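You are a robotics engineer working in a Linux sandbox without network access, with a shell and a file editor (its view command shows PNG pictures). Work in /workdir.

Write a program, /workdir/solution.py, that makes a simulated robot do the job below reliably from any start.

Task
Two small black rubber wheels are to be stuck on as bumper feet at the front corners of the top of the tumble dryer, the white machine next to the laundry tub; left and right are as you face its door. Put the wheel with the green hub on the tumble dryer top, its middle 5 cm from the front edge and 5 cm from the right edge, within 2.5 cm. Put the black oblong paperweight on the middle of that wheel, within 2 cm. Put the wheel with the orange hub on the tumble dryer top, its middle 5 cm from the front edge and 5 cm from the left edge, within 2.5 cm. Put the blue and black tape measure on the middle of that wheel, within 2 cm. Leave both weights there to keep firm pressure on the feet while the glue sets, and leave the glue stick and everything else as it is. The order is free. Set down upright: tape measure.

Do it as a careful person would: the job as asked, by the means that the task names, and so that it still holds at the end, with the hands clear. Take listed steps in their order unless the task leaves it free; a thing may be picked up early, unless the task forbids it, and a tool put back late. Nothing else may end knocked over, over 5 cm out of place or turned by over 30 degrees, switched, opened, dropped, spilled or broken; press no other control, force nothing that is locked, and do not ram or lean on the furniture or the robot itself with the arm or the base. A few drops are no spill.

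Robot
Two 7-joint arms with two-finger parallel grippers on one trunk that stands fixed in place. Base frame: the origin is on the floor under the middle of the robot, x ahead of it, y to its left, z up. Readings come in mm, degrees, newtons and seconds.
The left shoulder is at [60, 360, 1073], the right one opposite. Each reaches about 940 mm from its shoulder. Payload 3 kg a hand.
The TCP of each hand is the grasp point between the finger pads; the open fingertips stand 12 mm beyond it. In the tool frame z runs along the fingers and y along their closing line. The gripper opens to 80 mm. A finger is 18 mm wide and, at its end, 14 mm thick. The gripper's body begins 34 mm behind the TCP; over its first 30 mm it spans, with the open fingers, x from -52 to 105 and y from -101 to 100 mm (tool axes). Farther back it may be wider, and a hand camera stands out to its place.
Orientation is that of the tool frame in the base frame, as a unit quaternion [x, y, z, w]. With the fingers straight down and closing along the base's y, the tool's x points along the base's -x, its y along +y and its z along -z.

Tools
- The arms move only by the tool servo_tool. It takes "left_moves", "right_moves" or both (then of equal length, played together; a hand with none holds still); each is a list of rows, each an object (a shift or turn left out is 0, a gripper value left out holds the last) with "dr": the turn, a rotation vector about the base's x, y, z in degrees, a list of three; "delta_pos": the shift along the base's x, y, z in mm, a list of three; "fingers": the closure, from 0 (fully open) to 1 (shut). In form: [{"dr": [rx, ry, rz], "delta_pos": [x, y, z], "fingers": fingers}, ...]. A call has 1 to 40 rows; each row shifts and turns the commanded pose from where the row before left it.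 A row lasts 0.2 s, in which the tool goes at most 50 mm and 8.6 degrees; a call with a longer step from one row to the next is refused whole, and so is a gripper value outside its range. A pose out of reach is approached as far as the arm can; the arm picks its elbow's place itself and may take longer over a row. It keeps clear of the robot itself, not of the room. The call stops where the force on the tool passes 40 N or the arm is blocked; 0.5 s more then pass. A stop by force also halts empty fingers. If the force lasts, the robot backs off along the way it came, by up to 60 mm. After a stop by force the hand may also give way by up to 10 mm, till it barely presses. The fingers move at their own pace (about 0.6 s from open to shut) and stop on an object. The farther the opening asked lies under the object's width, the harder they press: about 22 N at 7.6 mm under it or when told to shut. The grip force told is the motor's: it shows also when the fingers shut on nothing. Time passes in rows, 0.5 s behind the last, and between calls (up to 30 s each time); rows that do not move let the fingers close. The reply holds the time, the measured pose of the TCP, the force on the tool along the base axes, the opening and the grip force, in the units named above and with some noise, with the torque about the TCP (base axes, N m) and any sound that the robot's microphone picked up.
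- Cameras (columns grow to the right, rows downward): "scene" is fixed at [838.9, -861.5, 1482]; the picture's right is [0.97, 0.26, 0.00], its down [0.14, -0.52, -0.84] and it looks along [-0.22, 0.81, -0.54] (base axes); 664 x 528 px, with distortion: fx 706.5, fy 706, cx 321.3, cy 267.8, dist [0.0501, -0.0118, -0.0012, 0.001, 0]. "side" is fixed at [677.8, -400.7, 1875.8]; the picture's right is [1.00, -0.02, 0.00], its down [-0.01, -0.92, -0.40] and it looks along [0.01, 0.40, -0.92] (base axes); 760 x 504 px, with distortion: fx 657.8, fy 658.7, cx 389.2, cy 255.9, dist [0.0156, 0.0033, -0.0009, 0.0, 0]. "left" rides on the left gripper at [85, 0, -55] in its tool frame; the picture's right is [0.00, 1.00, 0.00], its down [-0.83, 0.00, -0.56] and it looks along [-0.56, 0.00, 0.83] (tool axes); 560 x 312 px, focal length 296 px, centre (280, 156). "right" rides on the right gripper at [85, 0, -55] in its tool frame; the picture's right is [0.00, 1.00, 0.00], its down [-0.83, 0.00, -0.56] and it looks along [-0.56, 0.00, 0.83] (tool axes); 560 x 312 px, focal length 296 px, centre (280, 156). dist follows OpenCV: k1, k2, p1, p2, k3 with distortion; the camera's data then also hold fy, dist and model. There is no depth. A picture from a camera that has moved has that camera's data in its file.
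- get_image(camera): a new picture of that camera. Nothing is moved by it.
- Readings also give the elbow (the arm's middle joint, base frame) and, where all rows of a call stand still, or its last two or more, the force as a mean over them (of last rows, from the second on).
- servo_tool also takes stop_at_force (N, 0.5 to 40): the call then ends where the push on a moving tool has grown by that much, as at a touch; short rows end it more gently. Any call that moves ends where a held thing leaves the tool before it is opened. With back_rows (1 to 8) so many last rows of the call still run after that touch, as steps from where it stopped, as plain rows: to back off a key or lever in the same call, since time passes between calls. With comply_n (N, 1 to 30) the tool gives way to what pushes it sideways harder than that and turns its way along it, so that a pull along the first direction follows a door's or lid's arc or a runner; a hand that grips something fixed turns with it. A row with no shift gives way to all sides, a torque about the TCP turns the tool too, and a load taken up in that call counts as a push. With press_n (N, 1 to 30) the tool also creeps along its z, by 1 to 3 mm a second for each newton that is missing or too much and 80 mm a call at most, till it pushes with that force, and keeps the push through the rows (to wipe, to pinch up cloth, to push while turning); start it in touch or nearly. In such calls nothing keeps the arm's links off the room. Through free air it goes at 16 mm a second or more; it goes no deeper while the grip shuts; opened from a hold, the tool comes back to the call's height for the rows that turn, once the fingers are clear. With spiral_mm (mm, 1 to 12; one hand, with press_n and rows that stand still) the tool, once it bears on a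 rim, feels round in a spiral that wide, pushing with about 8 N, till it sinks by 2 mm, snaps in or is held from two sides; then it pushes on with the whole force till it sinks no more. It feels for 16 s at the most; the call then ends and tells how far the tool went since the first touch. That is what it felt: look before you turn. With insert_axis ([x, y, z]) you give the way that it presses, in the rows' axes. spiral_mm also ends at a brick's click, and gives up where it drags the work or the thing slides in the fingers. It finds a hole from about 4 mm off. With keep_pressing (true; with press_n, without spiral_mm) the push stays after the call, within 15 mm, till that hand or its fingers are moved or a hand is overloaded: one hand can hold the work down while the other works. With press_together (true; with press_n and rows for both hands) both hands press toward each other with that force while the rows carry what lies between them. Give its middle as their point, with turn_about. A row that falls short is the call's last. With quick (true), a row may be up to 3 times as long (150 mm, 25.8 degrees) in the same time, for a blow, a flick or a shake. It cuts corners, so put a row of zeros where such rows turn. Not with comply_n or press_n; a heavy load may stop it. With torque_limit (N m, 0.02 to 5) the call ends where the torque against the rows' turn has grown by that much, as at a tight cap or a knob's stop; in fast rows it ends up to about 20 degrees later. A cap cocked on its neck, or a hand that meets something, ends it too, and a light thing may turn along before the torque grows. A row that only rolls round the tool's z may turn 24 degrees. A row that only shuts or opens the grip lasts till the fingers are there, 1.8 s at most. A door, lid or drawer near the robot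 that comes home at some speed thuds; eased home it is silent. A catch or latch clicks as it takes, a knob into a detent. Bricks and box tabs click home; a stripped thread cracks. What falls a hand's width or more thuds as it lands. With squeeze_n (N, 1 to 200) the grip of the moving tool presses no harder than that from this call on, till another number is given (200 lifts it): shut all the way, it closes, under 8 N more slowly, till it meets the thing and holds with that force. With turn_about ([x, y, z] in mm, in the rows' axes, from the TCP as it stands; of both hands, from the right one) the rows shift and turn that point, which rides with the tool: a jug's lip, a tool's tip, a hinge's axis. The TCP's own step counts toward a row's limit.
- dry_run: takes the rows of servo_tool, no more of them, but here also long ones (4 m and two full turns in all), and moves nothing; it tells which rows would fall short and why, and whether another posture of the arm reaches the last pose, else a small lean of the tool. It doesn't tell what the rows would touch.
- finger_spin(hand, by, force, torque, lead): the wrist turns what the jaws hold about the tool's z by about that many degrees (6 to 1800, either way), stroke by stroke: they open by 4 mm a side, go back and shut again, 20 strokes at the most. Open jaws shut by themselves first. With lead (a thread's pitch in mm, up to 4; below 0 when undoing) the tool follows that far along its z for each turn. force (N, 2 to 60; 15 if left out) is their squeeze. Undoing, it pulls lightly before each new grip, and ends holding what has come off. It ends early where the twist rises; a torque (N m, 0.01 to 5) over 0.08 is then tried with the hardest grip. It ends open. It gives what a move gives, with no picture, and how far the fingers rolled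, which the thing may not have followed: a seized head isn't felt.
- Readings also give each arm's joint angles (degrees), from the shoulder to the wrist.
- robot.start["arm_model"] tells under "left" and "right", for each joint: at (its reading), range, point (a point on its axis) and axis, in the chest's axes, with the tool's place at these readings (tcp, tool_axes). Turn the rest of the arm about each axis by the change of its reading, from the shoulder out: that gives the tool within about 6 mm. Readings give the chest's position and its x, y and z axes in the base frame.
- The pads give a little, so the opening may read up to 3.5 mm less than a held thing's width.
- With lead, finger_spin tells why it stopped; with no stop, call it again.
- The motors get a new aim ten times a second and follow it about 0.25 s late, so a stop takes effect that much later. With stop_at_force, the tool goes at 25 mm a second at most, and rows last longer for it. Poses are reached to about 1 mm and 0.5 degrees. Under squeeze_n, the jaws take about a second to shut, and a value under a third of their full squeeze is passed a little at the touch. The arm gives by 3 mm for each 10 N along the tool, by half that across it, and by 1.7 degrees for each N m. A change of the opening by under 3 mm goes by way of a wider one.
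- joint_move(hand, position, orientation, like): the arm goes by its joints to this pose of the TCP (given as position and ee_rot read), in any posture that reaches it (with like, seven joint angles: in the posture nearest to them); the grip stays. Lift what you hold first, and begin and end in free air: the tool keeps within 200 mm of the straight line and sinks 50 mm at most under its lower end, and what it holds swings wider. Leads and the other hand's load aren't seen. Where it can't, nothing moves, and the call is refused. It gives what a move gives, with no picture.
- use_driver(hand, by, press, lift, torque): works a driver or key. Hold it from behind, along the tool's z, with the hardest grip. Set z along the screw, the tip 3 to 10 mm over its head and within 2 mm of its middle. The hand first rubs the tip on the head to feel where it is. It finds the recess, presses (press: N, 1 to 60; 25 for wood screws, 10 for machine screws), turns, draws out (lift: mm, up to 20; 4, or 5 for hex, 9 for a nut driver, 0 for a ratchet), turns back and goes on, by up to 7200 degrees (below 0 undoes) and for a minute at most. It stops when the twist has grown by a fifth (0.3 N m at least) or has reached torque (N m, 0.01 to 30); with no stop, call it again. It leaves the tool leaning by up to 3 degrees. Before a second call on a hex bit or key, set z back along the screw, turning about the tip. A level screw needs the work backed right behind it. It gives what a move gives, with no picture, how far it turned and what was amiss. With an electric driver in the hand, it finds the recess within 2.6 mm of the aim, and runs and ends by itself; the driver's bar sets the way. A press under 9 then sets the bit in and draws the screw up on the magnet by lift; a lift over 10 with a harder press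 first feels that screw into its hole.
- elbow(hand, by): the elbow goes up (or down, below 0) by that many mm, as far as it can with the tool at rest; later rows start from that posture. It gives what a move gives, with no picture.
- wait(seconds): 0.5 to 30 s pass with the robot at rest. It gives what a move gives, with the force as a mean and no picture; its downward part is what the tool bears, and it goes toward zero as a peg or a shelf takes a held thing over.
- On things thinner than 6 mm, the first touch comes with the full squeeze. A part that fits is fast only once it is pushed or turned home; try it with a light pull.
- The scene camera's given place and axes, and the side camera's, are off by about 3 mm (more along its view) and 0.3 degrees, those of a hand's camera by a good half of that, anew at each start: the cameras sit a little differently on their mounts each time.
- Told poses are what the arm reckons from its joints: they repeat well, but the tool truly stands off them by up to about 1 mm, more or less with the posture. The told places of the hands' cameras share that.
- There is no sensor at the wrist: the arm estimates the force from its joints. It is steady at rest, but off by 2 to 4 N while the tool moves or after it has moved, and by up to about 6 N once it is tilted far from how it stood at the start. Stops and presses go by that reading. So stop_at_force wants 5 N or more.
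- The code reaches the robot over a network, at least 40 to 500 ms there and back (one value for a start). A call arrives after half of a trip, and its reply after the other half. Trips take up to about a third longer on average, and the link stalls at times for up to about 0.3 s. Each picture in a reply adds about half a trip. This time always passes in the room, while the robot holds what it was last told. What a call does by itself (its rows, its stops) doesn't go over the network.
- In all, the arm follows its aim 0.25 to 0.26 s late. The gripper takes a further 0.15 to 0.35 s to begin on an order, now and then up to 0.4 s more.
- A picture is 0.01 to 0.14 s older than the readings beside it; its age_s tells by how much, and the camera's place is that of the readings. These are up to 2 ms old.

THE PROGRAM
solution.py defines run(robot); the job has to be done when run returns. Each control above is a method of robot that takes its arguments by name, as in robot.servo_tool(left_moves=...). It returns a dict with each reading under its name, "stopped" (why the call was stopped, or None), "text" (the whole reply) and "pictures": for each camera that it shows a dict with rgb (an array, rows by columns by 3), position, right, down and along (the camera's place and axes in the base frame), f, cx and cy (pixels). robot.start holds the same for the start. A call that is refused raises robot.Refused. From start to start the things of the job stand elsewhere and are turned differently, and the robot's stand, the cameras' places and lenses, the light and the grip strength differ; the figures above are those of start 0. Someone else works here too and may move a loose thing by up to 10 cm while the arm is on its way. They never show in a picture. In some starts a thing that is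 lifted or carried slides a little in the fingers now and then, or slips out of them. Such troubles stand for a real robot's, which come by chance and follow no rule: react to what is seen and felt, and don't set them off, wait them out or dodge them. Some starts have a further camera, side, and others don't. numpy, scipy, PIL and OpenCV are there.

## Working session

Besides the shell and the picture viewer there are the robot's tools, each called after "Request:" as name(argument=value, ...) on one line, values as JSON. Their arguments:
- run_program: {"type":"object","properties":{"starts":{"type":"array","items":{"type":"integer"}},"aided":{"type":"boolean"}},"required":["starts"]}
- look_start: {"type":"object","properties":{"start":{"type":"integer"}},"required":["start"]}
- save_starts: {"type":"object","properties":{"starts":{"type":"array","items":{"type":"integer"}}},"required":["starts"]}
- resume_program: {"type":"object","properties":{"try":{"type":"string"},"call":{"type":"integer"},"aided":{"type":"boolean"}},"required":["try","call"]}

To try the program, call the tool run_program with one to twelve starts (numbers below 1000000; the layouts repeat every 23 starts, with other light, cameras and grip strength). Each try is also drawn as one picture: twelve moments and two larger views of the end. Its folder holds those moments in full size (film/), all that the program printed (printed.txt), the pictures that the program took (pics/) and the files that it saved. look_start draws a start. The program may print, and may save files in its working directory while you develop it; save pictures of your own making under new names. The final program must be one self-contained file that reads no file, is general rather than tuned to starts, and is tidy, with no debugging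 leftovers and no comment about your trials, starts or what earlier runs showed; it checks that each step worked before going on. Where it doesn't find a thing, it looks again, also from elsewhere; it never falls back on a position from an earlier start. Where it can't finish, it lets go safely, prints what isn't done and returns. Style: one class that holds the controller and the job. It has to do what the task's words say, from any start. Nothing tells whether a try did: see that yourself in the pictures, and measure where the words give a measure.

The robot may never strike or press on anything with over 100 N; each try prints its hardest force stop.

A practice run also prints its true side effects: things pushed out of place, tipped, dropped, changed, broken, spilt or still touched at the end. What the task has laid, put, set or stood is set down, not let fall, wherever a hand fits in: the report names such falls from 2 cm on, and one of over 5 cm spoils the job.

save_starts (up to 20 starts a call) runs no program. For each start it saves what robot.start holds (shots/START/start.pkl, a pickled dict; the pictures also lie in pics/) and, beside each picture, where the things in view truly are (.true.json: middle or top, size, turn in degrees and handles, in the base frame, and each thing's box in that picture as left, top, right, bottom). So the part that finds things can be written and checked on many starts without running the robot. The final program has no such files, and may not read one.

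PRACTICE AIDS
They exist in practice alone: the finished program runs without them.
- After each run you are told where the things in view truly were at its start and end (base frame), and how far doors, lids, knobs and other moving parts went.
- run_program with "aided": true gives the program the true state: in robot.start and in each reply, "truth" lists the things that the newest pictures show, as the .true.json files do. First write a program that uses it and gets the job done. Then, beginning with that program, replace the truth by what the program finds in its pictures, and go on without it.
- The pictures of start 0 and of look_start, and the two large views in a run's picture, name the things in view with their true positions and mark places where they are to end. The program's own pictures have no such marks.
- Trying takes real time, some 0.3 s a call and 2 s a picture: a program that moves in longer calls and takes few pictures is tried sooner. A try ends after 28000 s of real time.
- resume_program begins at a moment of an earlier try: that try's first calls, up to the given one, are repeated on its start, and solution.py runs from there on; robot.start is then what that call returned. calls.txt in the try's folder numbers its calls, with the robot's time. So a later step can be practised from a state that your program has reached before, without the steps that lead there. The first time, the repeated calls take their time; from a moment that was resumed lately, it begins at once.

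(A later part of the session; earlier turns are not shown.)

View /workdir/v/a.png

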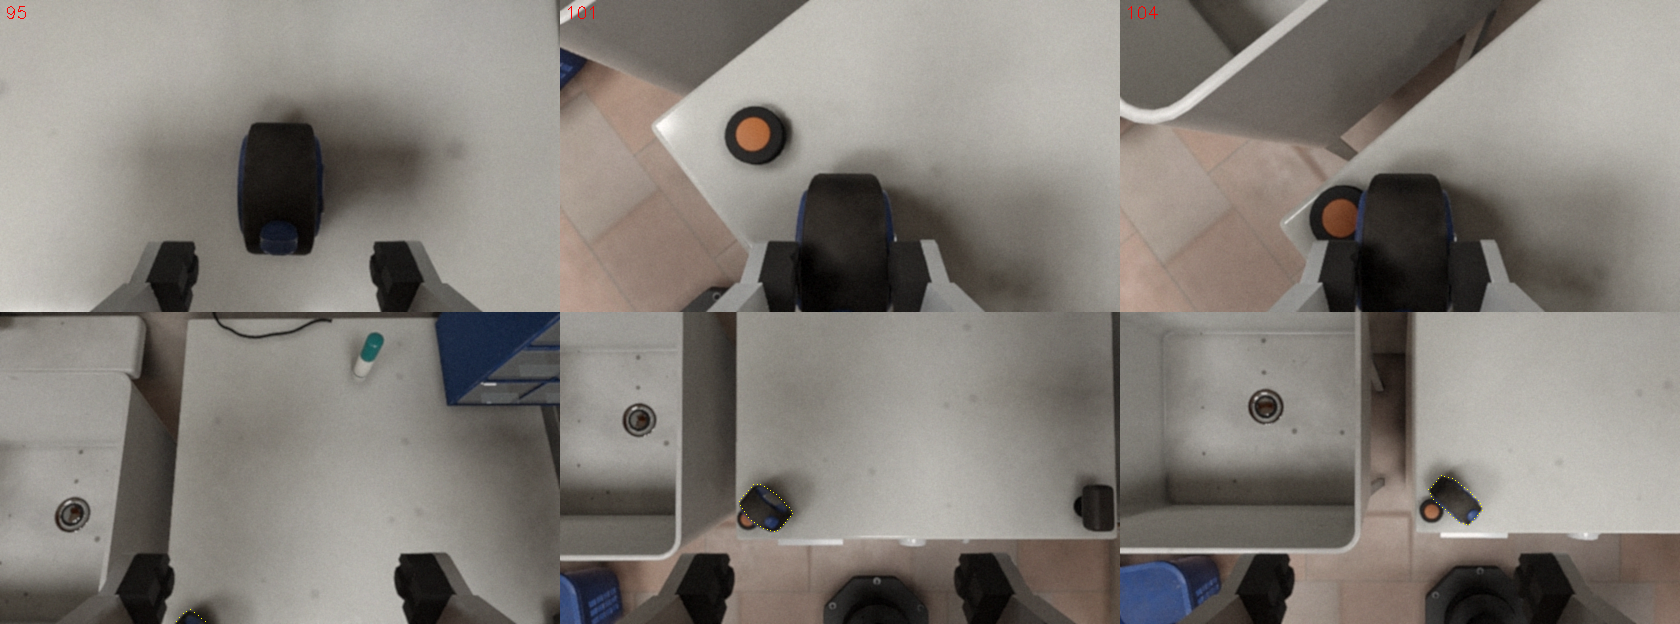

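```bash
cd /workdir && cat -n core.py
```

```text
     1	"""Puts two bumper feet on the front corners of a tumble dryer's top and weighs them down.
     2	
     3	Lengths are in mm, angles in degrees, all in the base frame. A hand's pose is (x, y, z, yaw, tilt):
     4	the fingers close level, their camera faces along the yaw and they lean that way by the tilt.
     5	"""
     6	import itertools
     7	from types import SimpleNamespace
     8	
     9	import cv2
    10	import numpy as np
    11	from scipy.optimize import minimize
    12	from scipy.spatial.transform import Rotation
    13	
    14	GREEN, ORANGE, PAPERWEIGHT, TAPE = "green wheel", "orange wheel", "paperweight", "tape measure"
    15	WHEELS = {"right": GREEN, "left": ORANGE}
    16	WEIGHTS = {"right": PAPERWEIGHT, "left": TAPE}
    17	SIZES = {GREEN: (36, 36, 12), ORANGE: (36, 36, 12), PAPERWEIGHT: (70, 35, 28), TAPE: (72, 32, 67)}
    18	SIDES = {"left": 1, "right": -1}
    19	INSET = 50  # from a wheel's middle to the two edges of its corner
    20	WHEEL_HEIGHT = 12
    21	CARRY = 40  # a carried thing's height over the top
    22	HOVER = 110  # distance along the fingers from which a grip is approached
    23	TOUCH = 7  # force in N that counts as contact
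    24	UP = np.array([0.0, 0.0, 1.0, 0.0, 0.0])
    25	
    26	# Viewpoints of the left hand, mirrored for the right one. The hands rest at REST.
    27	REST = (630, 330, 1200, 0, 33)
    28	VIEWPOINTS = ((730, 140, 1200, 0, 48), (630, 140, 1220, 0, 35), REST)
    29	SPARE_VIEWPOINTS = ((560, 200, 1300, 0, 42), (740, 300, 1180, 0, 42), REST)
    30	
    31	# Grid on which the pictures are laid over each other.
    32	CELL = 3
    33	GRID = np.stack(np.meshgrid(np.arange(400, 1250, CELL), np.arange(-600, 600, CELL), indexing="ij"), axis=-1)
    34	
    35	
    36	def heading(yaw):
    37	    yaw = np.radians(yaw)
    38	    return np.stack([np.cos(yaw), np.sin(yaw)], axis=-1)
    39	
    40	
    41	def at_height(places, z):
    42	    return np.concatenate([places, np.full(np.shape(places)[:-1] + (1,), z)], axis=-1)
    43	
    44	
    45	def spin(yaw):
    46	    cos, sin = heading(yaw)
    47	    return np.array([[cos, -sin, 0], [sin, cos, 0], [0, 0, 1]])
    48	
    49	
    50	def orientation(poses):
    51	    yaw, tilt = np.asarray(poses, float).T[3:]
    52	    return Rotation.from_euler("ZYX", np.stack([yaw, -tilt, 0 * yaw + 180], axis=-1), degrees=True)
    53	
    54	
    55	def backed_off(poses, distance):
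    56	    return poses - distance * orientation(poses).apply([0, 0, 1]) @ np.eye(3, 5)
    57	
    58	
    59	def apart(first, second):
    60	    return float(np.linalg.norm(first[:2] - second[:2]))
    61	
    62	
    63	def box_points(low, high, spacing=14):
    64	    axes = [np.linspace(a, b, int(abs(b - a) / spacing) + 2) for a, b in zip(low, high)]
    65	    points = np.array(list(itertools.product(*axes)))
    66	    return points[((points == low) | (points == high)).any(axis=1)]
    67	
    68	
    69	def box_distance(box, points):
    70	    beyond = abs((points - box.centre) @ spin(box.yaw)) - box.size / 2
    71	    return np.linalg.norm(np.maximum(beyond, 0), axis=-1) + np.minimum(beyond.max(axis=-1), 0)
    72	
    73	
    74	def project(view, points):
    75	    local = (points - view.position) @ view.axes.T
    76	    return view.focal * local[..., :2] / np.maximum(local[..., 2:], 1.0) + view.centre
    77	
    78	
    79	def sample(image, pixels):
    80	    flat = pixels.reshape(-1, pixels.shape[-2], 2).astype(np.float32)
    81	    values = cv2.remap(image, flat, None, cv2.INTER_LINEAR, borderValue=(np.nan,) * 3)
    82	    return values.reshape(pixels.shape[:-1] + image.shape[2:])
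    83	
    84	
    85	def known_mean(values, axis=None, least=1):
    86	    return np.nansum(values, axis=axis) / np.maximum(np.isfinite(values).sum(axis=axis), least)
    87	
    88	
    89	def hull_points(name):
    90	    """Points whose convex hull is a thing's dark body, about its middle."""
    91	    circle = heading(np.arange(0, 360, 18))
    92	    if name == PAPERWEIGHT:
    93	        ball = np.array([way for way in itertools.product((0, 0.5, 1), repeat=3) if max(way) == 1])
    94	        corner = 9 * ball / np.linalg.norm(ball, axis=1, keepdims=True) + (24.7, 7.4, 4.2)
    95	        return np.vstack([corner * signs for signs in itertools.product((-1, 1), repeat=3)])
    96	    if name == TAPE:
    97	        case = np.vstack([35 * circle, [(35, -29), (-35, -29), (32, -33.5), (-32, -33.5)]])
    98	        layers = ((case, 14.5), (case, -14.5), (25.3 * circle, 19.5), (25.3 * circle, -19.5))
    99	        return np.array([(x, y, z) for profile, y in layers for x, z in profile])
   100	    return np.vstack([at_height(17.8 * circle, z) for z in (-5.2, 5.2)])
   101	
   102	
   103	HULLS = {name: hull_points(name) for name in SIZES}
   104	FINGER = np.vstack([box_points((-10, 0, -12), (10, 15, 12)), box_points((-11, 0, -34), (11, 27, -18))])
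   105	HAND = np.vstack([
   106	    box_points((-26, -101, -100), (26, 101, -34)),
   107	    box_points((-52, -16, -80), (-30, 16, -42)),
   108	    box_points((30, -18, -90), (105, 18, -34)),
   109	    box_points((-45, -45, -240), (45, 45, -110), 24),
   110	])
   111	
   112	
   113	class BumperFeetJob:
   114	    def __init__(self, robot):
   115	        self.robot = robot
   116	        self.reading = robot.start
   117	        chest, axes = np.array(robot.start["chest position"]), np.array(robot.start["chest axes"])
   118	        self.shoulders = {arm: chest + robot.start["arm_model"][arm]["point"][1] @ axes for arm in SIDES}
   119	        self.level = None  # height of the dryer's top
   120	        self.top = None  # its edges, each as a point and an outward direction
   121	        self.things = {}  # wheels and weights as last seen
   122	        self.fixtures = []  # what else stands on the top
   123	        self.postures = {}  # joint angles of the arms at rest
   124	        self.failed_grips = []
   125	        self.carrying = None
   126	
   127	    # ---------------------------------------------------------------- arms
   128	
   129	    def pose(self, arm):
   130	        yaw, pitch, _ = Rotation.from_quat(self.reading[arm + "_ee_rot"]).as_euler("ZYX", degrees=True)
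   131	        yaw = SIDES[arm] * ((SIDES[arm] * yaw + 120) % 360 - 120)
   132	        return np.r_[self.reading[arm + "_position"], yaw, -pitch]
   133	
   134	    def width(self, arm):
   135	        return self.reading[arm + "_gripper_width"]
   136	
   137	    def rows(self, arm, target, count):
   138	        poses = np.linspace(self.pose(arm), target, count + 1)
   139	        turns = [Rotation.from_quat(self.reading[arm + "_ee_rot"]), *orientation(poses[1:])]
   140	        return [
   141	            {"delta_pos": shift.tolist(), "dr": (after * before.inv()).as_rotvec(degrees=True).tolist()}
   142	            for shift, before, after in zip(np.diff(poses[:, :3], axis=0), turns, turns[1:])
   143	        ]
   144	
   145	    def move(self, targets, step=45, **options):
   146	        """Moves each named hand straight to its pose; tells whether all of them got there."""
   147	        ways = [target - self.pose(arm) for arm, target in targets.items()]
   148	        count = 1 + int(max(max(np.linalg.norm(way[:3]) / step, np.linalg.norm(way[3:]) / 7) for way in ways))
   149	        rows = {arm + "_moves": self.rows(arm, target, count) for arm, target in targets.items()}
   150	        for first in range(0, count, 40):
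   151	            self.reading = self.robot.servo_tool(**{key: row[first:first + 40] for key, row in rows.items()}, **options)
   152	            if self.reading["stopped"]:
   153	                return False
   154	        return all(np.abs(self.pose(arm) - target).max() < 5 for arm, target in targets.items())
   155	
   156	    def travel(self, targets, **options):
   157	        """A move through free air that has to succeed."""
   158	        if not (self.move(targets, **options) or self.move(targets, **options)):
   159	            raise RuntimeError(f"an arm did not get where it was sent ({self.reading['stopped'] or 'out of reach'})")
   160	
   161	    def lower(self, arm, height):
   162	        """Lowers the hand gently towards that height; tells whether it touched something."""
   163	        target = self.pose(arm)
   164	        target[2] = height
   165	        self.move({arm: target}, step=2, stop_at_force=TOUCH)
   166	        return bool(self.reading["stopped"])
   167	
   168	    def set_fingers(self, arm, width):
   169	        self.reading = self.robot.servo_tool(**{arm + "_moves": [{"fingers": 1 - width / 80}]})
   170	
   171	    def station(self, arm, viewpoint):
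   172	        return np.array(viewpoint, float) * (1, SIDES[arm], 1, SIDES[arm], 1)
   173	
   174	    def withdraw(self, arm):
   175	        """Takes an empty hand back along its fingers, clear of the things, and on to its usual rest posture."""
   176	        pose, rest = self.pose(arm), self.station(arm, REST)
   177	        if pose[2] < self.level + HOVER:
   178	            self.travel({arm: backed_off(pose, HOVER)}, step=20)
   179	        self.travel({arm: (self.pose(arm) + rest) / 2})
   180	        try:
   181	            self.reading = self.robot.joint_move(
   182	                hand=arm, position=rest[:3].tolist(), orientation=orientation(rest).as_quat().tolist(), like=self.postures[arm])
   183	        except self.robot.Refused:
   184	            self.travel({arm: rest})
   185	        self.set_fingers(arm, 80)
   186	
   187	    # -------------------------------------------------------------- seeing
   188	
   189	    def look(self, arm):
   190	        """A hand camera's picture, white-balanced, with the fingers masked out and its colours sorted."""
   191	        picture = self.robot.get_image(camera=arm)["pictures"][arm]
   192	        view = SimpleNamespace(
   193	            position=np.array(picture["position"]), focal=picture["f"], centre=(picture["cx"], picture["cy"]),
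   194	            axes=np.array([picture["right"], picture["down"], picture["along"]]),
   195	        )
   196	        rgb = cv2.GaussianBlur(picture["rgb"].astype(np.float32), (0, 0), 0.8)
   197	        hidden = np.zeros(rgb.shape[:2], np.uint8)
   198	        pose = self.pose(arm)
   199	        for side in (-1, 1):
   200	            finger = (1.15 * FINGER + (0, self.width(arm) / 2 - 2, 0)) * (1, side, 1)
   201	            pixels = project(view, pose[:3] + orientation(pose).apply(finger))
   202	            cv2.fillConvexPoly(hidden, cv2.convexHull(pixels.astype(np.int32)), 1)
   203	        shown = rgb[hidden == 0]
   204	        rgb /= np.median(shown[shown.min(axis=1) >= np.median(shown.min(axis=1))], axis=0) + 1
   205	        red, green, blue = np.moveaxis(rgb, 2, 0)
   206	        shade = rgb.min(axis=2)
   207	        ground = cv2.morphologyEx(shade, cv2.MORPH_CLOSE, np.ones((81, 81), np.uint8))
   208	        layers = {
   209	            "shade": shade,
   210	            "dark": shade < 0.55 * ground,
   211	            "blue": (blue > 1.4 * red + 0.04) & (blue > 1.2 * green),
   212	            "teal": (np.minimum(green, blue) > 1.4 * red + 0.04) & (abs(green - blue) < 0.14 * green),
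   213	            GREEN: (green > 1.25 * red + 0.03) & (green > 1.2 * blue + 0.02),
   214	            ORANGE: (red > 1.3 * green + 0.03) & (green > 1.15 * blue),
   215	        }
   216	        view.layers = {key: np.where(hidden, np.nan, layer).astype(np.float32) for key, layer in layers.items()}
   217	        view.tint = np.where(hidden[..., None], np.nan, np.log(rgb + 0.05)).astype(np.float32)
   218	        return view
   219	
   220	    def look_around(self, viewpoints):
   221	        views = []
   222	        for viewpoint in viewpoints:
   223	            self.travel({arm: self.station(arm, viewpoint) for arm in SIDES})
   224	            views += [self.look(arm) for arm in SIDES]
   225	        return views
   226	
   227	    def hub_ray(self, view, name):
   228	        """Direction from the camera to the largest round patch of a hub's colour with a tyre round it."""
   229	        mask = (view.layers[name] > 0.5).astype(np.uint8)
   230	        _, _, stats, middles = cv2.connectedComponentsWithStats(mask)
   231	        for k in 1 + np.argsort(-stats[1:, cv2.CC_STAT_AREA])[:12]:
   232	            _, _, wide, high, area = stats[k]
   233	            tyre = middles[k] + 0.6 * heading(np.arange(0, 360, 15)) * (wide, high)
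   234	            if area > max(50, 0.55 * max(wide, high) ** 2) and np.nansum(sample(view.layers["dark"], tyre)) > 19:
   235	                ray = np.r_[(middles[k] - view.centre) / view.focal, 1] @ view.axes
   236	                return ray / np.linalg.norm(ray)
   237	        return None
   238	
   239	    def triangulate_hubs(self, views):
   240	        """Where the rays to each hub cross, for every pair of views that agree."""
   241	        crossings = []
   242	        for name in WHEELS.values():
   243	            rays = [(view.position, ray) for view in views if (ray := self.hub_ray(view, name)) is not None]
   244	            for (first, u), (second, v) in itertools.combinations(rays, 2):
   245	                a, b = np.linalg.lstsq(np.c_[u, -v], second - first, rcond=None)[0]
   246	                if u @ v < 0.96 and np.linalg.norm(first + a * u - second - b * v) < 12:
   247	                    crossings.append(first + a * u)
   248	        return np.array(crossings)
   249	
   250	    def find_edge(self, views, origin, yaws, span):
   251	        """The first straight break in the top's colour on the way out from origin: a point and its direction."""
   252	        ways, distances = heading(yaws), np.arange(-30, 520, 2)
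   253	        lines = distances[:, None, None] * ways[:, None, None] + np.linspace(*span, 40)[:, None] * heading(yaws + 90)[:, None, None]
   254	        breaks = []
   255	        for view in views:
   256	            pixels = project(view, at_height(origin + lines, self.level))
   257	            tint, dark = sample(view.tint, pixels), sample(view.layers["dark"], pixels)
   258	            breaks.append(np.where(dark[:, :-4] < 0.5, abs(tint[:, 4:] - tint[:, :-4]).max(axis=-1), np.nan))
   259	        breaks = np.array(breaks)
   260	        straight = (known_mean(np.heaviside(breaks - 0.06, 0), axis=(0, 3), least=30) > 0.65).any(axis=0)
   261	        if not straight.any():
   262	            return None
   263	        first = straight.argmax()
   264	        strength = known_mean(np.minimum(breaks, 0.3), axis=0).mean(axis=-1)
   265	        strength = cv2.GaussianBlur(strength, (5, 1), 0)[:, first:first + 9]
   266	        k, n = np.unravel_index(strength.argmax(), strength.shape)
   267	        return SimpleNamespace(point=origin + distances[first + n + 2] * ways[k], yaw=yaws[k], out=ways[k])
   268	
   269	    def measure_top(self, views):
   270	        """Finds the top's height from the hubs, then its front and side edges; tells whether that worked."""
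< truncated lines 272-495 >
..., 1)])
   495	
   496	    def opening(self, thing):
   497	        return thing.size[1] + (30 if thing.name == TAPE else 20)
   498	
   499	    def access_costs(self, arm, poses, thing, obstacles):
   500	        """The cost of bringing the open hand to each pose and of lifting the thing from there."""
   501	        above = poses + 12 * UP
   502	        hover = backed_off(above, HOVER)
   503	        on_the_way = hover + 0.15 * (self.station(arm, REST) - hover)
   504	        stages = [poses, poses + CARRY * UP, backed_off(above, 30), backed_off(above, 65), hover]
   505	        costs = np.max([self.strain(arm, stage) for stage in stages], axis=0)
   506	        usable = np.isfinite(costs)
   507	        if usable.any():
   508	            points = self.hand_points(self.opening(thing))
   509	            costs[usable] += np.max([self.crowding(arm, stage[usable], points, obstacles) for stage in [*stages, on_the_way]], axis=0)
   510	        return costs
   511	
   512	    def obstacles(self, things, thing):
   513	        """All that the hand has to keep clear of while it handles the thing, but not a wheel under it."""
   514	        others = [other for other in things.values() if other.name != thing.name]
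   515	        return self.fixtures + [other for other in others if not (thing.lift and other.name in WHEELS.values() and self.covers(thing, other))]
   516	
   517	    def grip_height(self, thing, tilt):
   518	        """The TCP's height over a thing's foot: fingertips just off the top, the hand's body clear of the thing."""
   519	        cos, sin = heading(tilt)
   520	        fingertips = 12 * cos + 9 * sin
   521	        if thing.name in WHEELS.values():
   522	            return fingertips + 2
   523	        return max(fingertips + 4, thing.size[2] - 34 + 10 / cos)
   524	
   525	    def grips(self, things, thing):
   526	        """Ways to take the thing across its width, cheapest first, as (cost, arm, pose)."""
   527	        is_wheel = thing.name in WHEELS.values()
   528	        if thing.lying or is_wheel and any(self.covers(things[name], thing) for name in WEIGHTS.values() if name in things):
   529	            return []
   530	        found = []
   531	        for arm, side in SIDES.items():
   532	            yaws = np.arange(-60, 130, 10) if is_wheel else [(side * thing.yaw + 60) % 180 - 60]
   533	            options = list(itertools.product(side * np.array(yaws), range(0, 46, 5), (0,) if is_wheel else (0, 8, 16, 23)))
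   534	            poses = np.array([
   535	                [*thing.centre[:2] - back * heading(yaw), self.level + thing.lift + self.grip_height(thing, tilt), yaw, tilt]
   536	                for yaw, tilt, back in options
   537	            ])
   538	            costs = self.access_costs(arm, poses, thing, self.obstacles(things, thing))
   539	            for cost, pose, (_, tilt, back) in zip(costs, poses, options):
   540	                failures = sum(arm == other and abs(pose - failed).max() < 8 for other, failed in self.failed_grips)
   541	                found.append((cost + tilt / 10 + back / 3 + 6 * failures, arm, pose))
   542	        return sorted((grip for grip in found if np.isfinite(grip[0])), key=lambda grip: grip[0])
   543	
   544	    def route(self, arm, start, ending, points, obstacles):
   545	        """The cost and the stops of the best carry from start, straight or by a detour, through the ending."""
   546	        best = (np.inf, None)
   547	        for via in [None, *self.spots()]:
   548	            stops = [start, *ending]
   549	            if via is not None:
   550	                share = apart(start, via) / (apart(start, via) + apart(via, ending[0]))
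   551	                stops.insert(1, np.r_[via, (start + share * (ending[0] - start))[2:]])
   552	            legs = list(zip(stops, stops[1:]))
   553	            poses = np.vstack([np.linspace(a, b, 2 + int(apart(a, b) / 25))[1:] for a, b in legs])
   554	            cost = sum(apart(a, b) for a, b in legs) / 150 + self.strain(arm, poses).max() / 2
   555	            if cost < best[0]:
   556	                cost += self.crowding(arm, poses, points, obstacles).max() / 2
   557	                best = min(best, (cost, stops), key=lambda option: option[0])
   558	        return best
   559	
   560	    def plan(self, things, name, place, grips, side=None):
   561	        """The best way to move a thing to that place, onto the wheel of that side if one is given."""
   562	        thing = things[name]
   563	        lift = WHEEL_HEIGHT if side else 0
   564	        obstacles = [box for box in self.obstacles(things, thing) if not side or box is not things[WHEELS[side]]]
   565	        best = None
   566	        for cost, arm, grip in [grip for arm in SIDES for grip in [grip for grip in grips if grip[1] == arm][:4]]:
   567	            back = apart(grip, thing.centre)
   568	            if (best and cost > best.cost) or (side and back > 10):
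   569	                continue
   570	            yaws = SIDES[arm] * np.arange(-60, 100, 10)
   571	            puts = np.array([[*place - back * heading(yaw), grip[2] - thing.lift + lift, yaw, grip[4]] for yaw in yaws])
   572	            hanging = box_points(-thing.size / 2 - (0, 0, 30), thing.size / 2) @ spin(thing.yaw).T
   573	            load = orientation(grip).inv().apply(thing.centre + hanging - grip[:3])
   574	            costs = self.access_costs(arm, puts, thing, obstacles) + self.crowding(arm, puts, load, obstacles)
   575	            k = np.argmin(costs + abs(yaws - grip[3]) / 90)
   576	            if not np.isfinite(costs[k]):
   577	                continue
   578	            ending = [puts[k] + (CARRY - lift) * UP]
   579	            if side:
   580	                ending.insert(0, ending[0] - 80 * np.r_[self.top[side].out, 0, 0, 0])
   581	            points = np.vstack([self.hand_points(thing.size[1]), load])
   582	            carry, stops = self.route(arm, grip + (CARRY - thing.lift) * UP, ending, points, obstacles)
   583	            if stops and (not best or cost + costs[k] + carry < best.cost):
   584	                result = self.thing(name, place, thing.yaw + yaws[k] - grip[3], thing.lying, lift)
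   585	                best = SimpleNamespace(
   586	                    cost=cost + costs[k] + carry, arm=arm, thing=thing, grip=grip, stops=stops, side=side, result=result)
   587	        return best
   588	
   589	    def next_step(self, things):
   590	        """The easiest move that does a step of the job, or None."""
   591	        moves = []
   592	        for side in SIDES:
   593	            wheel, weight = things.get(WHEELS[side]), things.get(WEIGHTS[side])
   594	            if wheel and not self.wheel_done(things, side):
   595	                moves.append(self.plan(things, wheel.name, self.goal(side), self.grips(things, wheel)))
   596	            elif wheel and weight and not self.weight_done(things, side) and not (weight.name == TAPE and weight.lying):
   597	                moves.append(self.plan(things, weight.name, wheel.centre[:2], self.grips(things, weight), side))
   598	        return min(filter(None, moves), key=lambda move: move.cost, default=None)
   599	
   600	    def unfinished(self):
   601	        names = []
   602	        for side in SIDES:
   603	            names += [] if self.wheel_done(self.things, side) else [WHEELS[side]]
   604	            names += [] if self.weight_done(self.things, side) else [WEIGHTS[side]]
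   605	        return names
   606	
   607	    def choose_move(self):
   608	        """A step of the job if one is easy; else maybe a move that clears its way or brings a thing nearer."""
   609	        direct = self.next_step(self.things)
   610	        if direct and direct.cost < 18:
   611	            return direct
   612	        moves = [direct] if direct else []
   613	        for thing in [self.things[name] for name in self.unfinished() if name in self.things]:
   614	            grips = self.grips(self.things, thing)
   615	            parked = min(apart(thing.centre, spot) for spot in self.spots()) < 10
   616	            asides = filter(None, (self.plan(self.things, thing.name, spot, grips) for spot in self.spots()))
   617	            for aside in sorted(asides, key=lambda move: move.cost)[:8]:
   618	                then = self.next_step({**self.things, thing.name: aside.result})
   619	                if then or not parked:
   620	                    aside.cost += 3 + (then.cost if then else 100)
   621	                    moves.append(aside)
   622	        return min(moves, key=lambda move: move.cost, default=None)
   623	
   624	    # ------------------------------------------------------------- the job
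   625	
   626	    def holds(self, arm):
   627	        return self.carrying is not None and self.width(arm) > 15
   628	
   629	    def approach(self, move):
   630	        """Brings the open hand down round the thing, looking at it again on the way; tells whether it got there."""
   631	        arm, thing, grip = move.arm, move.thing, move.grip
   632	        is_wheel = thing.name in WHEELS.values()
   633	        self.set_fingers(arm, self.opening(thing))
   634	        arrived = self.move({arm: backed_off(grip + 12 * UP, HOVER)})
   635	        for distance in (45, 0):
   636	            if arrived:
   637	                seen = self.recheck(arm, thing)
   638	                if not seen:
   639	                    return False
   640	                grip = move.grip + np.r_[(seen.centre - thing.centre)[:2], 0, seen.yaw - thing.yaw, 0]
   641	                arrived = self.move({arm: backed_off(grip + 12 * UP, distance)}, step=5, stop_at_force=TOUCH + 3)
   642	        if arrived and self.lower(arm, grip[2] - 12 * is_wheel):
   643	            self.move({arm: self.pose(arm) + 2 * UP})
   644	            error = self.pose(arm)[2] - grip[2]
   645	            arrived = abs(error) < 9
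   646	            if arrived and is_wheel:
   647	                self.level += error
   648	        if not arrived:
   649	            print(f"The hand did not get down to the {thing.name}.")
   650	            self.failed_grips.append((arm, move.grip))
   651	        return arrived
   652	
   653	    def grasp(self, move):
   654	        """Shuts the fingers and fits the carry to where they really are; tells whether they are on the thing."""
   655	        arm, thing = move.arm, move.thing
   656	        shift = self.pose(arm) - move.grip
   657	        self.set_fingers(arm, 0)
   658	        if abs(self.width(arm) - thing.size[1]) > 10:
   659	            print(f"The fingers did not close on the {thing.name}.")
   660	            self.failed_grips.append((arm, move.grip))
   661	            self.set_fingers(arm, self.opening(thing))
   662	            return False
   663	        move.stops = [move.stops[0] + shift] + [stop + shift[2] * UP for stop in move.stops[1:]]
   664	        self.carrying = move
   665	        return True
   666	
   667	    def carry(self, move):
   668	        """Takes the held thing to just over its place; a weight's wheel is looked at again on the way."""
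   669	        arm, stops = move.arm, list(move.stops)
   670	        while stops:
   671	            arrived = self.move({arm: stops.pop(0)}, step=15)
   672	            if not self.holds(arm):
   673	                print(f"The {move.thing.name} slipped out of the fingers.")
   674	                return False
   675	            if not arrived:
   676	                print(f"The carry of the {move.thing.name} was cut short.")
   677	                return False
   678	            if move.side and len(stops) == 1:
   679	                wheel = self.things[WHEELS[move.side]]
   680	                seen = self.recheck(arm, wheel)
   681	                if not seen:
   682	                    return False
   683	                self.things[wheel.name] = seen
   684	                stops[0][:2] += (seen.centre - wheel.centre)[:2]
   685	        return True
   686	
   687	    def set_down(self, move):
   688	        """Lowers the held thing till it touches; gives how far the hand then is above its height at the bare top."""
   689	        on_top = move.stops[0][2] - CARRY
   690	        self.lower(move.arm, on_top - 12)
   691	        return self.pose(move.arm)[2] - on_top
   692	
   693	    def seat(self, move):
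   694	        """Sets a weight on its wheel, and again a little to one side if it is not over the middle."""
   695	        arm, wheel = move.arm, self.things[WHEELS[move.side]]
   696	        for tries_left in (2, 1, 0):
   697	            height = self.set_down(move)
   698	            if not self.holds(arm):
   699	                return
   700	            if height < WHEEL_HEIGHT / 2:
   701	                print(f"The {move.thing.name} did not come to rest on its wheel.")
   702	                del self.things[wheel.name]
   703	                return
   704	            error = wheel.centre[:2] - self.held_centre(move)
   705	            if np.linalg.norm(error) < 6 or not tries_left:
   706	                return
   707	            raised = self.pose(arm) + 10 * UP
   708	            if self.move({arm: raised}, step=5):
   709	                self.move({arm: raised + np.r_[error, 0, 0, 0]}, step=5)
   710	
   711	    def transfer(self, move):
   712	        """Makes the move as far as it goes; whatever happens, the hand ends empty and at rest."""
   713	        if self.approach(move) and self.grasp(move):
   714	            if self.carry(move) and move.side:
   715	                self.seat(move)
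   716	            elif self.holds(move.arm):
   717	                self.set_down(move)
   718	            self.release(move)
   719	        self.withdraw(move.arm)
   720	
   721	    def release(self, move):
   722	        if self.holds(move.arm):
   723	            self.set_fingers(move.arm, self.opening(move.thing))
   724	        self.carrying = None
   725	
   726	    def run(self):
   727	        try:
   728	            self.travel({arm: self.station(arm, (*REST[:4], 0)) for arm in SIDES})
   729	            self.survey()
   730	            self.postures = {arm: list(self.reading[arm + "_joint angles"]) for arm in SIDES}
   731	            for _ in range(24):
   732	                move = self.choose_move()
   733	                if not move:
   734	                    break
   735	                self.transfer(move)
   736	                self.survey()
   737	        except (RuntimeError, self.robot.Refused) as trouble:
   738	            print(f"Stopped: {trouble}")
   739	            if self.carrying:
   740	                self.set_down(self.carrying)
   741	                self.release(self.carrying)
   742	        missing = self.unfinished() if self.top else list(SIZES)
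   743	        print("Not in place: " + ", ".join(missing) if missing else "Both feet are in place and weighted.")
   744	
   745	
   746	def run(robot):
   747	    BumperFeetJob(robot).run()
```

```bash
cd /workdir && cat dev_tail.py ed.py lg.py reg.py d5.py simplan.py; ls; ls runs
```

```text
# ---- development wrapper
import pickle, time as _time, traceback
class Proxy:
    def __init__(s, robot):
        s.r = robot; s.start = robot.start; s.Refused = robot.Refused; s.log = []; s.tag = ''; s.truth = robot.start.get('truth'); s.last = robot.start
    def __getattr__(s, name):
        def call(**k):
            rep = getattr(s.r, name)(**k)
            if name != 'get_image': s.last = rep
            e = {**{a: b for a, b in s.last.items() if a not in ('pictures', 'arm_model', 'truth')}, **rep}
            if name == 'get_image':
                e['pictures'] = {c: {**p, 'rgb': cv2.imencode('.png', p['rgb'])[1]} for c, p in rep['pictures'].items()}
            s.truth = rep.get('truth', s.truth)
            s.log.append((s.tag, name, {a: b for a, b in k.items() if 'moves' not in a}, e))
            return rep
        return call
class Dev(BumperFeetJob):
    EXTRA = False
    def note(s, *a):
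        s.out.write(f'[{len(s.robot.log)} {s.reading["time"]:.0f}s] ' + ' '.join(str(x) for x in a) + '\n'); s.out.flush()
    def survey(s):
        s.robot.tag = 'survey'; super().survey()
        s.note('survey level %.1f' % s.level, ' '.join('%s%s y%d %s%s s%.2f' % (n[:2], np.round(t.centre[:2]).astype(int), t.yaw % 180, 'L' * t.lying, '^' * bool(t.lift), t.score) for n, t in s.things.items()))
    def transfer(s, m):
        s.note('MOVE', m.thing.name, m.arm, 'cost %.1f' % m.cost, np.round(m.grip).astype(int), '->', [list(np.round(p[[0, 1, 3]]).astype(int).tolist()) for p in m.stops[1:]])
        s.robot.tag = 'pick ' + m.thing.name; super().transfer(m)
    def recheck(s, arm, thing):
        r = super().recheck(arm, thing)
        s.note('  recheck', thing.name, None if not r else (np.round(r.centre - thing.centre, 1), round(float(r.yaw - thing.yaw), 1), round(float(r.score), 2))); return r
    def snap(s, arm, tag):
        if s.EXTRA:
            t = s.robot.tag; s.robot.tag = tag; s.robot.get_image(camera=arm); s.robot.tag = t
    def carry(s, m):
        s.note('  gripped', s.width(m.arm), np.round(s.pose(m.arm), 1), 'q', np.round(s.reading[m.arm + '_joint angles']).astype(int))
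        s.snap(m.arm, 'gripped ' + m.thing.name); s.robot.tag = 'carry ' + m.thing.name
        return super().carry(m)
    def move(s, targets, *a, **k):
        r = super().move(targets, *a, **k)
        if not r and k.get('step') != 2: s.note('  move failed', s.robot.tag, s.reading['stopped'], {x: np.round(s.pose(x) - t, 1) for x, t in targets.items()}, [s.reading[x + '_joint angles'] for x in targets])
        return r
    def set_down(s, m):
        r = super().set_down(m); arm = m.arm
        s.note('  touched h %.1f' % r, np.round(s.pose(arm), 1), s.reading[arm + '_contact_force'], s.width(arm), 'q', np.round(s.reading[arm + '_joint angles']).astype(int)); s.robot.tag = 'down ' + m.thing.name
        return r
    def held_centre(s, m):
        r = super().held_centre(m); s.note('  held at', np.round((r - s.pose(m.arm)[:2]) @ heading(s.pose(m.arm)[3]), 1)); return r
    def withdraw(s, arm):
        s.robot.tag = 'withdraw'; super().withdraw(arm)
def run(robot):
    np.set_printoptions(suppress=True); p = Proxy(robot); j = Dev(p); j.out = open('dev.txt', 'w')
    globals()['print'] = lambda *a: (j.note('PRINT', *a), __builtins__['print'](*a) if isinstance(__builtins__, dict) else __builtins__.print(*a))
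    try: j.run()
    except Exception: j.note(traceback.format_exc()); raise
    finally: pickle.dump(p.log, open('log.pkl', 'wb'))
class Ed:
    def __init__(s,f='core.py'): s.f=f;s.s=open(f).read()
    def rep(s,a,b):
        assert s.s.count(a)==1,(s.s.count(a),a)
        s.s=s.s.replace(a,b)
    def between(s,a,b,new):
        assert s.s.count(a)==1,(s.s.count(a),a)
        i=s.s.index(a);k=s.s.index(b,i);s.s=s.s[:i]+new+s.s[k:]
    def save(s): open(s.f,'w').write(s.s)
import pickle,sys,time,glob,numpy as np,cv2
from core import *
from off import Fake,tr
np.set_printoptions(precision=1,suppress=True,linewidth=200)
def log(run):
    L=pickle.load(open(f'/workdir/runs/{run}/log.pkl','rb'))
    for tag,name,k,e in L:
        if name=='get_image':
            for p in e['pictures'].values(): p['rgb']=cv2.imdecode(p['rgb'],1)
    return L
def view(j,entry):
    tag,name,k,e=entry;j.robot.reply=e;j.reading=e;v=j.look(k['camera']);v.rgb=e['pictures'][k['camera']]['rgb'];v.arm=k['camera'];v.entry=e;return v
def surveys(L):
    out=[];cur=[]
    for i,x in enumerate(L):
        if x[0]=='survey':
            if x[1]=='get_image': cur.append(i)
        elif cur: out.append(cur);cur=[]
    return out+([cur] if cur else [])
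def job(L):
    j=BumperFeetJob(Fake());j.measure_top([view(j,L[i]) for i in surveys(L)[0]]);return j
def truths(L,idx,name):
    r=[]
    for i in idx:
        r+=[t for t in L[i][3].get('truth',[]) if t['name']==name]
    return r
def show(ims,out,cols=3,sc=1):
    ims=[cv2.resize(i,None,fx=sc,fy=sc,interpolation=cv2.INTER_AREA) for i in ims]
    while len(ims)%cols: ims.append(ims[0]*0)
    cv2.imwrite(out,np.vstack([np.hstack(ims[i:i+cols]) for i in range(0,len(ims),cols)]))
def draw(j,v,things=(),text='',gamma=1):
    im=((v.rgb[:,:,::-1]/255.)**gamma*255).astype(np.uint8).copy()
    for t in things:
        if t:
            for x,y in j.outline(v,t)[0][::2]: cv2.circle(im,(int(round(x)),int(round(y))),0,(0,255,255),-1)
    cv2.putText(im,text,(5,18),0,0.55,(0,0,255),1);return im
from lg import *
import os
def one(run):
    L=log(run);j=BumperFeetJob(Fake());out=[]
    for idx in surveys(L):
        V=[view(j,L[i]) for i in idx];t=time.time()
        if COLD and j.things: j.things={n:x for n,x in j.things.items() if 'wheel' in n}
        ok=j.take_stock(V);j.level=850.3;line=''
        for n in SIZES:
            th=j.things.get(n);T=truths(L,idx,'toy wheel' if 'wheel' in n else n)
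            if not th: line+=f' {n[:2]} MISSING';continue
            if not T: line+=f' {n[:2]} ?';continue
            e=min(apart(np.array(q['centre']),th.centre) for q in T)
            line+=f' {n[:2]} {e:.0f}/{th.score:.2f}'+'L'*th.lying+'!!'*int(e>6 and e<100)
        out.append(f'{run} {idx[0]}'+line+f' t{time.time()-t:.1f}')
    return out
COLD=True
if __name__=='__main__':
    from multiprocessing import Pool
    runs=sorted(os.path.basename(r) for a in sys.argv[1:] for r in glob.glob('runs/'+a))
    with Pool(2) as p:
        for o in p.imap(one,runs): print('\n'.join(o))
from lg import *
import os
for run in sorted(os.path.basename(r) for a in sys.argv[1:] for r in glob.glob('runs/'+a)):
    L=log(run);c=np.array(tr(int(run.split('start')[1]))['tumble dryer top']['top']);o=[]
    for idx in surveys(L)[:N] if (N:=2) else []:
        j=BumperFeetJob(Fake());ok=j.measure_top([view(j,L[i]) for i in idx])
        o.append((round(float(j.level-850),1),[np.round(j.goal(sd)-c[:2]-(-233,250*sg)).astype(int).tolist() for sd,sg in SIDES.items()]) if ok else 'FAIL')
    print(run,o)
from off import *
def world(s):
    d=tr(s);j=BumperFeetJob(Fake());c=np.array(d['tumble dryer top']['top']);j.level=850.
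    E=lambda p,y:SimpleNamespace(point=np.array(p,float),yaw=y,out=heading(y))
    j.top={'front':E((c[0]-283,c[1]),180),'left':E((c[0],c[1]+300),90),'right':E((c[0],c[1]-300),270)}
    j.things={n:j.thing(n,np.array(d[n]['centre'],float),0.) for n in SIZES}
    j.fixtures=[SimpleNamespace(centre=np.array([c[0]+97+157,c[1]-135-120,1010]),yaw=0,size=np.array([315,240,320.]))]
    g=d.get('glue stick',{'centre':[c[0]+110,c[1]]})['centre']
    j.fixtures.append(SimpleNamespace(centre=np.array([g[0],g[1],900]),yaw=0,size=np.array([36,36,104.])))
    return j
def play(j,verbose=True):
    n=0
    for _ in range(12):
        t=time.time();m=j.choose_move()
        if not m: break
        n+=1
        if verbose: print('   %-7s %-5s cost %4.1f'%(m.thing.name[:6],m.arm,m.cost),np.round(m.grip[[0,1,3,4]]).astype(int),'back %d'%apart(m.grip,m.thing.centre),'->',' '.join(str(np.round(p[[0,1,3]]).astype(int)) for p in m.stops[1:]),'t %.1f'%(time.time()-t))
        j.things[m.thing.name]=m.result
    return n,j.unfinished()
if __name__=='__main__':
    for s in map(int,sys.argv[1:]) if sys.argv[1:] else range(23):
        print(s);print('   ',play(world(s)))
base.py
carve.py
core.py
d1.py
d2.py
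d3.py
d4.py
d5.py
d6.py
d7.py
dev_tail.py
ed.py
lg.py
off.py
p.sh
pics
reg.py
runs
sheet.py
shots
simplan.py
solution.py
start0
t1.py
t2.py
tl.py
v
vis.py
003_start22
004_start0
004_start10
004_start19
005_start0
006_start0
007_start14
007_start17
007_start18
007_start2
007_start21
007_start35
007_start4
007_start53
007_start56
007_start9
008_start0
008_start19
008_start22
008_start4
009_start13
009_start14
009_start18
009_start21
009_start22
009_start4
009_start7
009_start9
```

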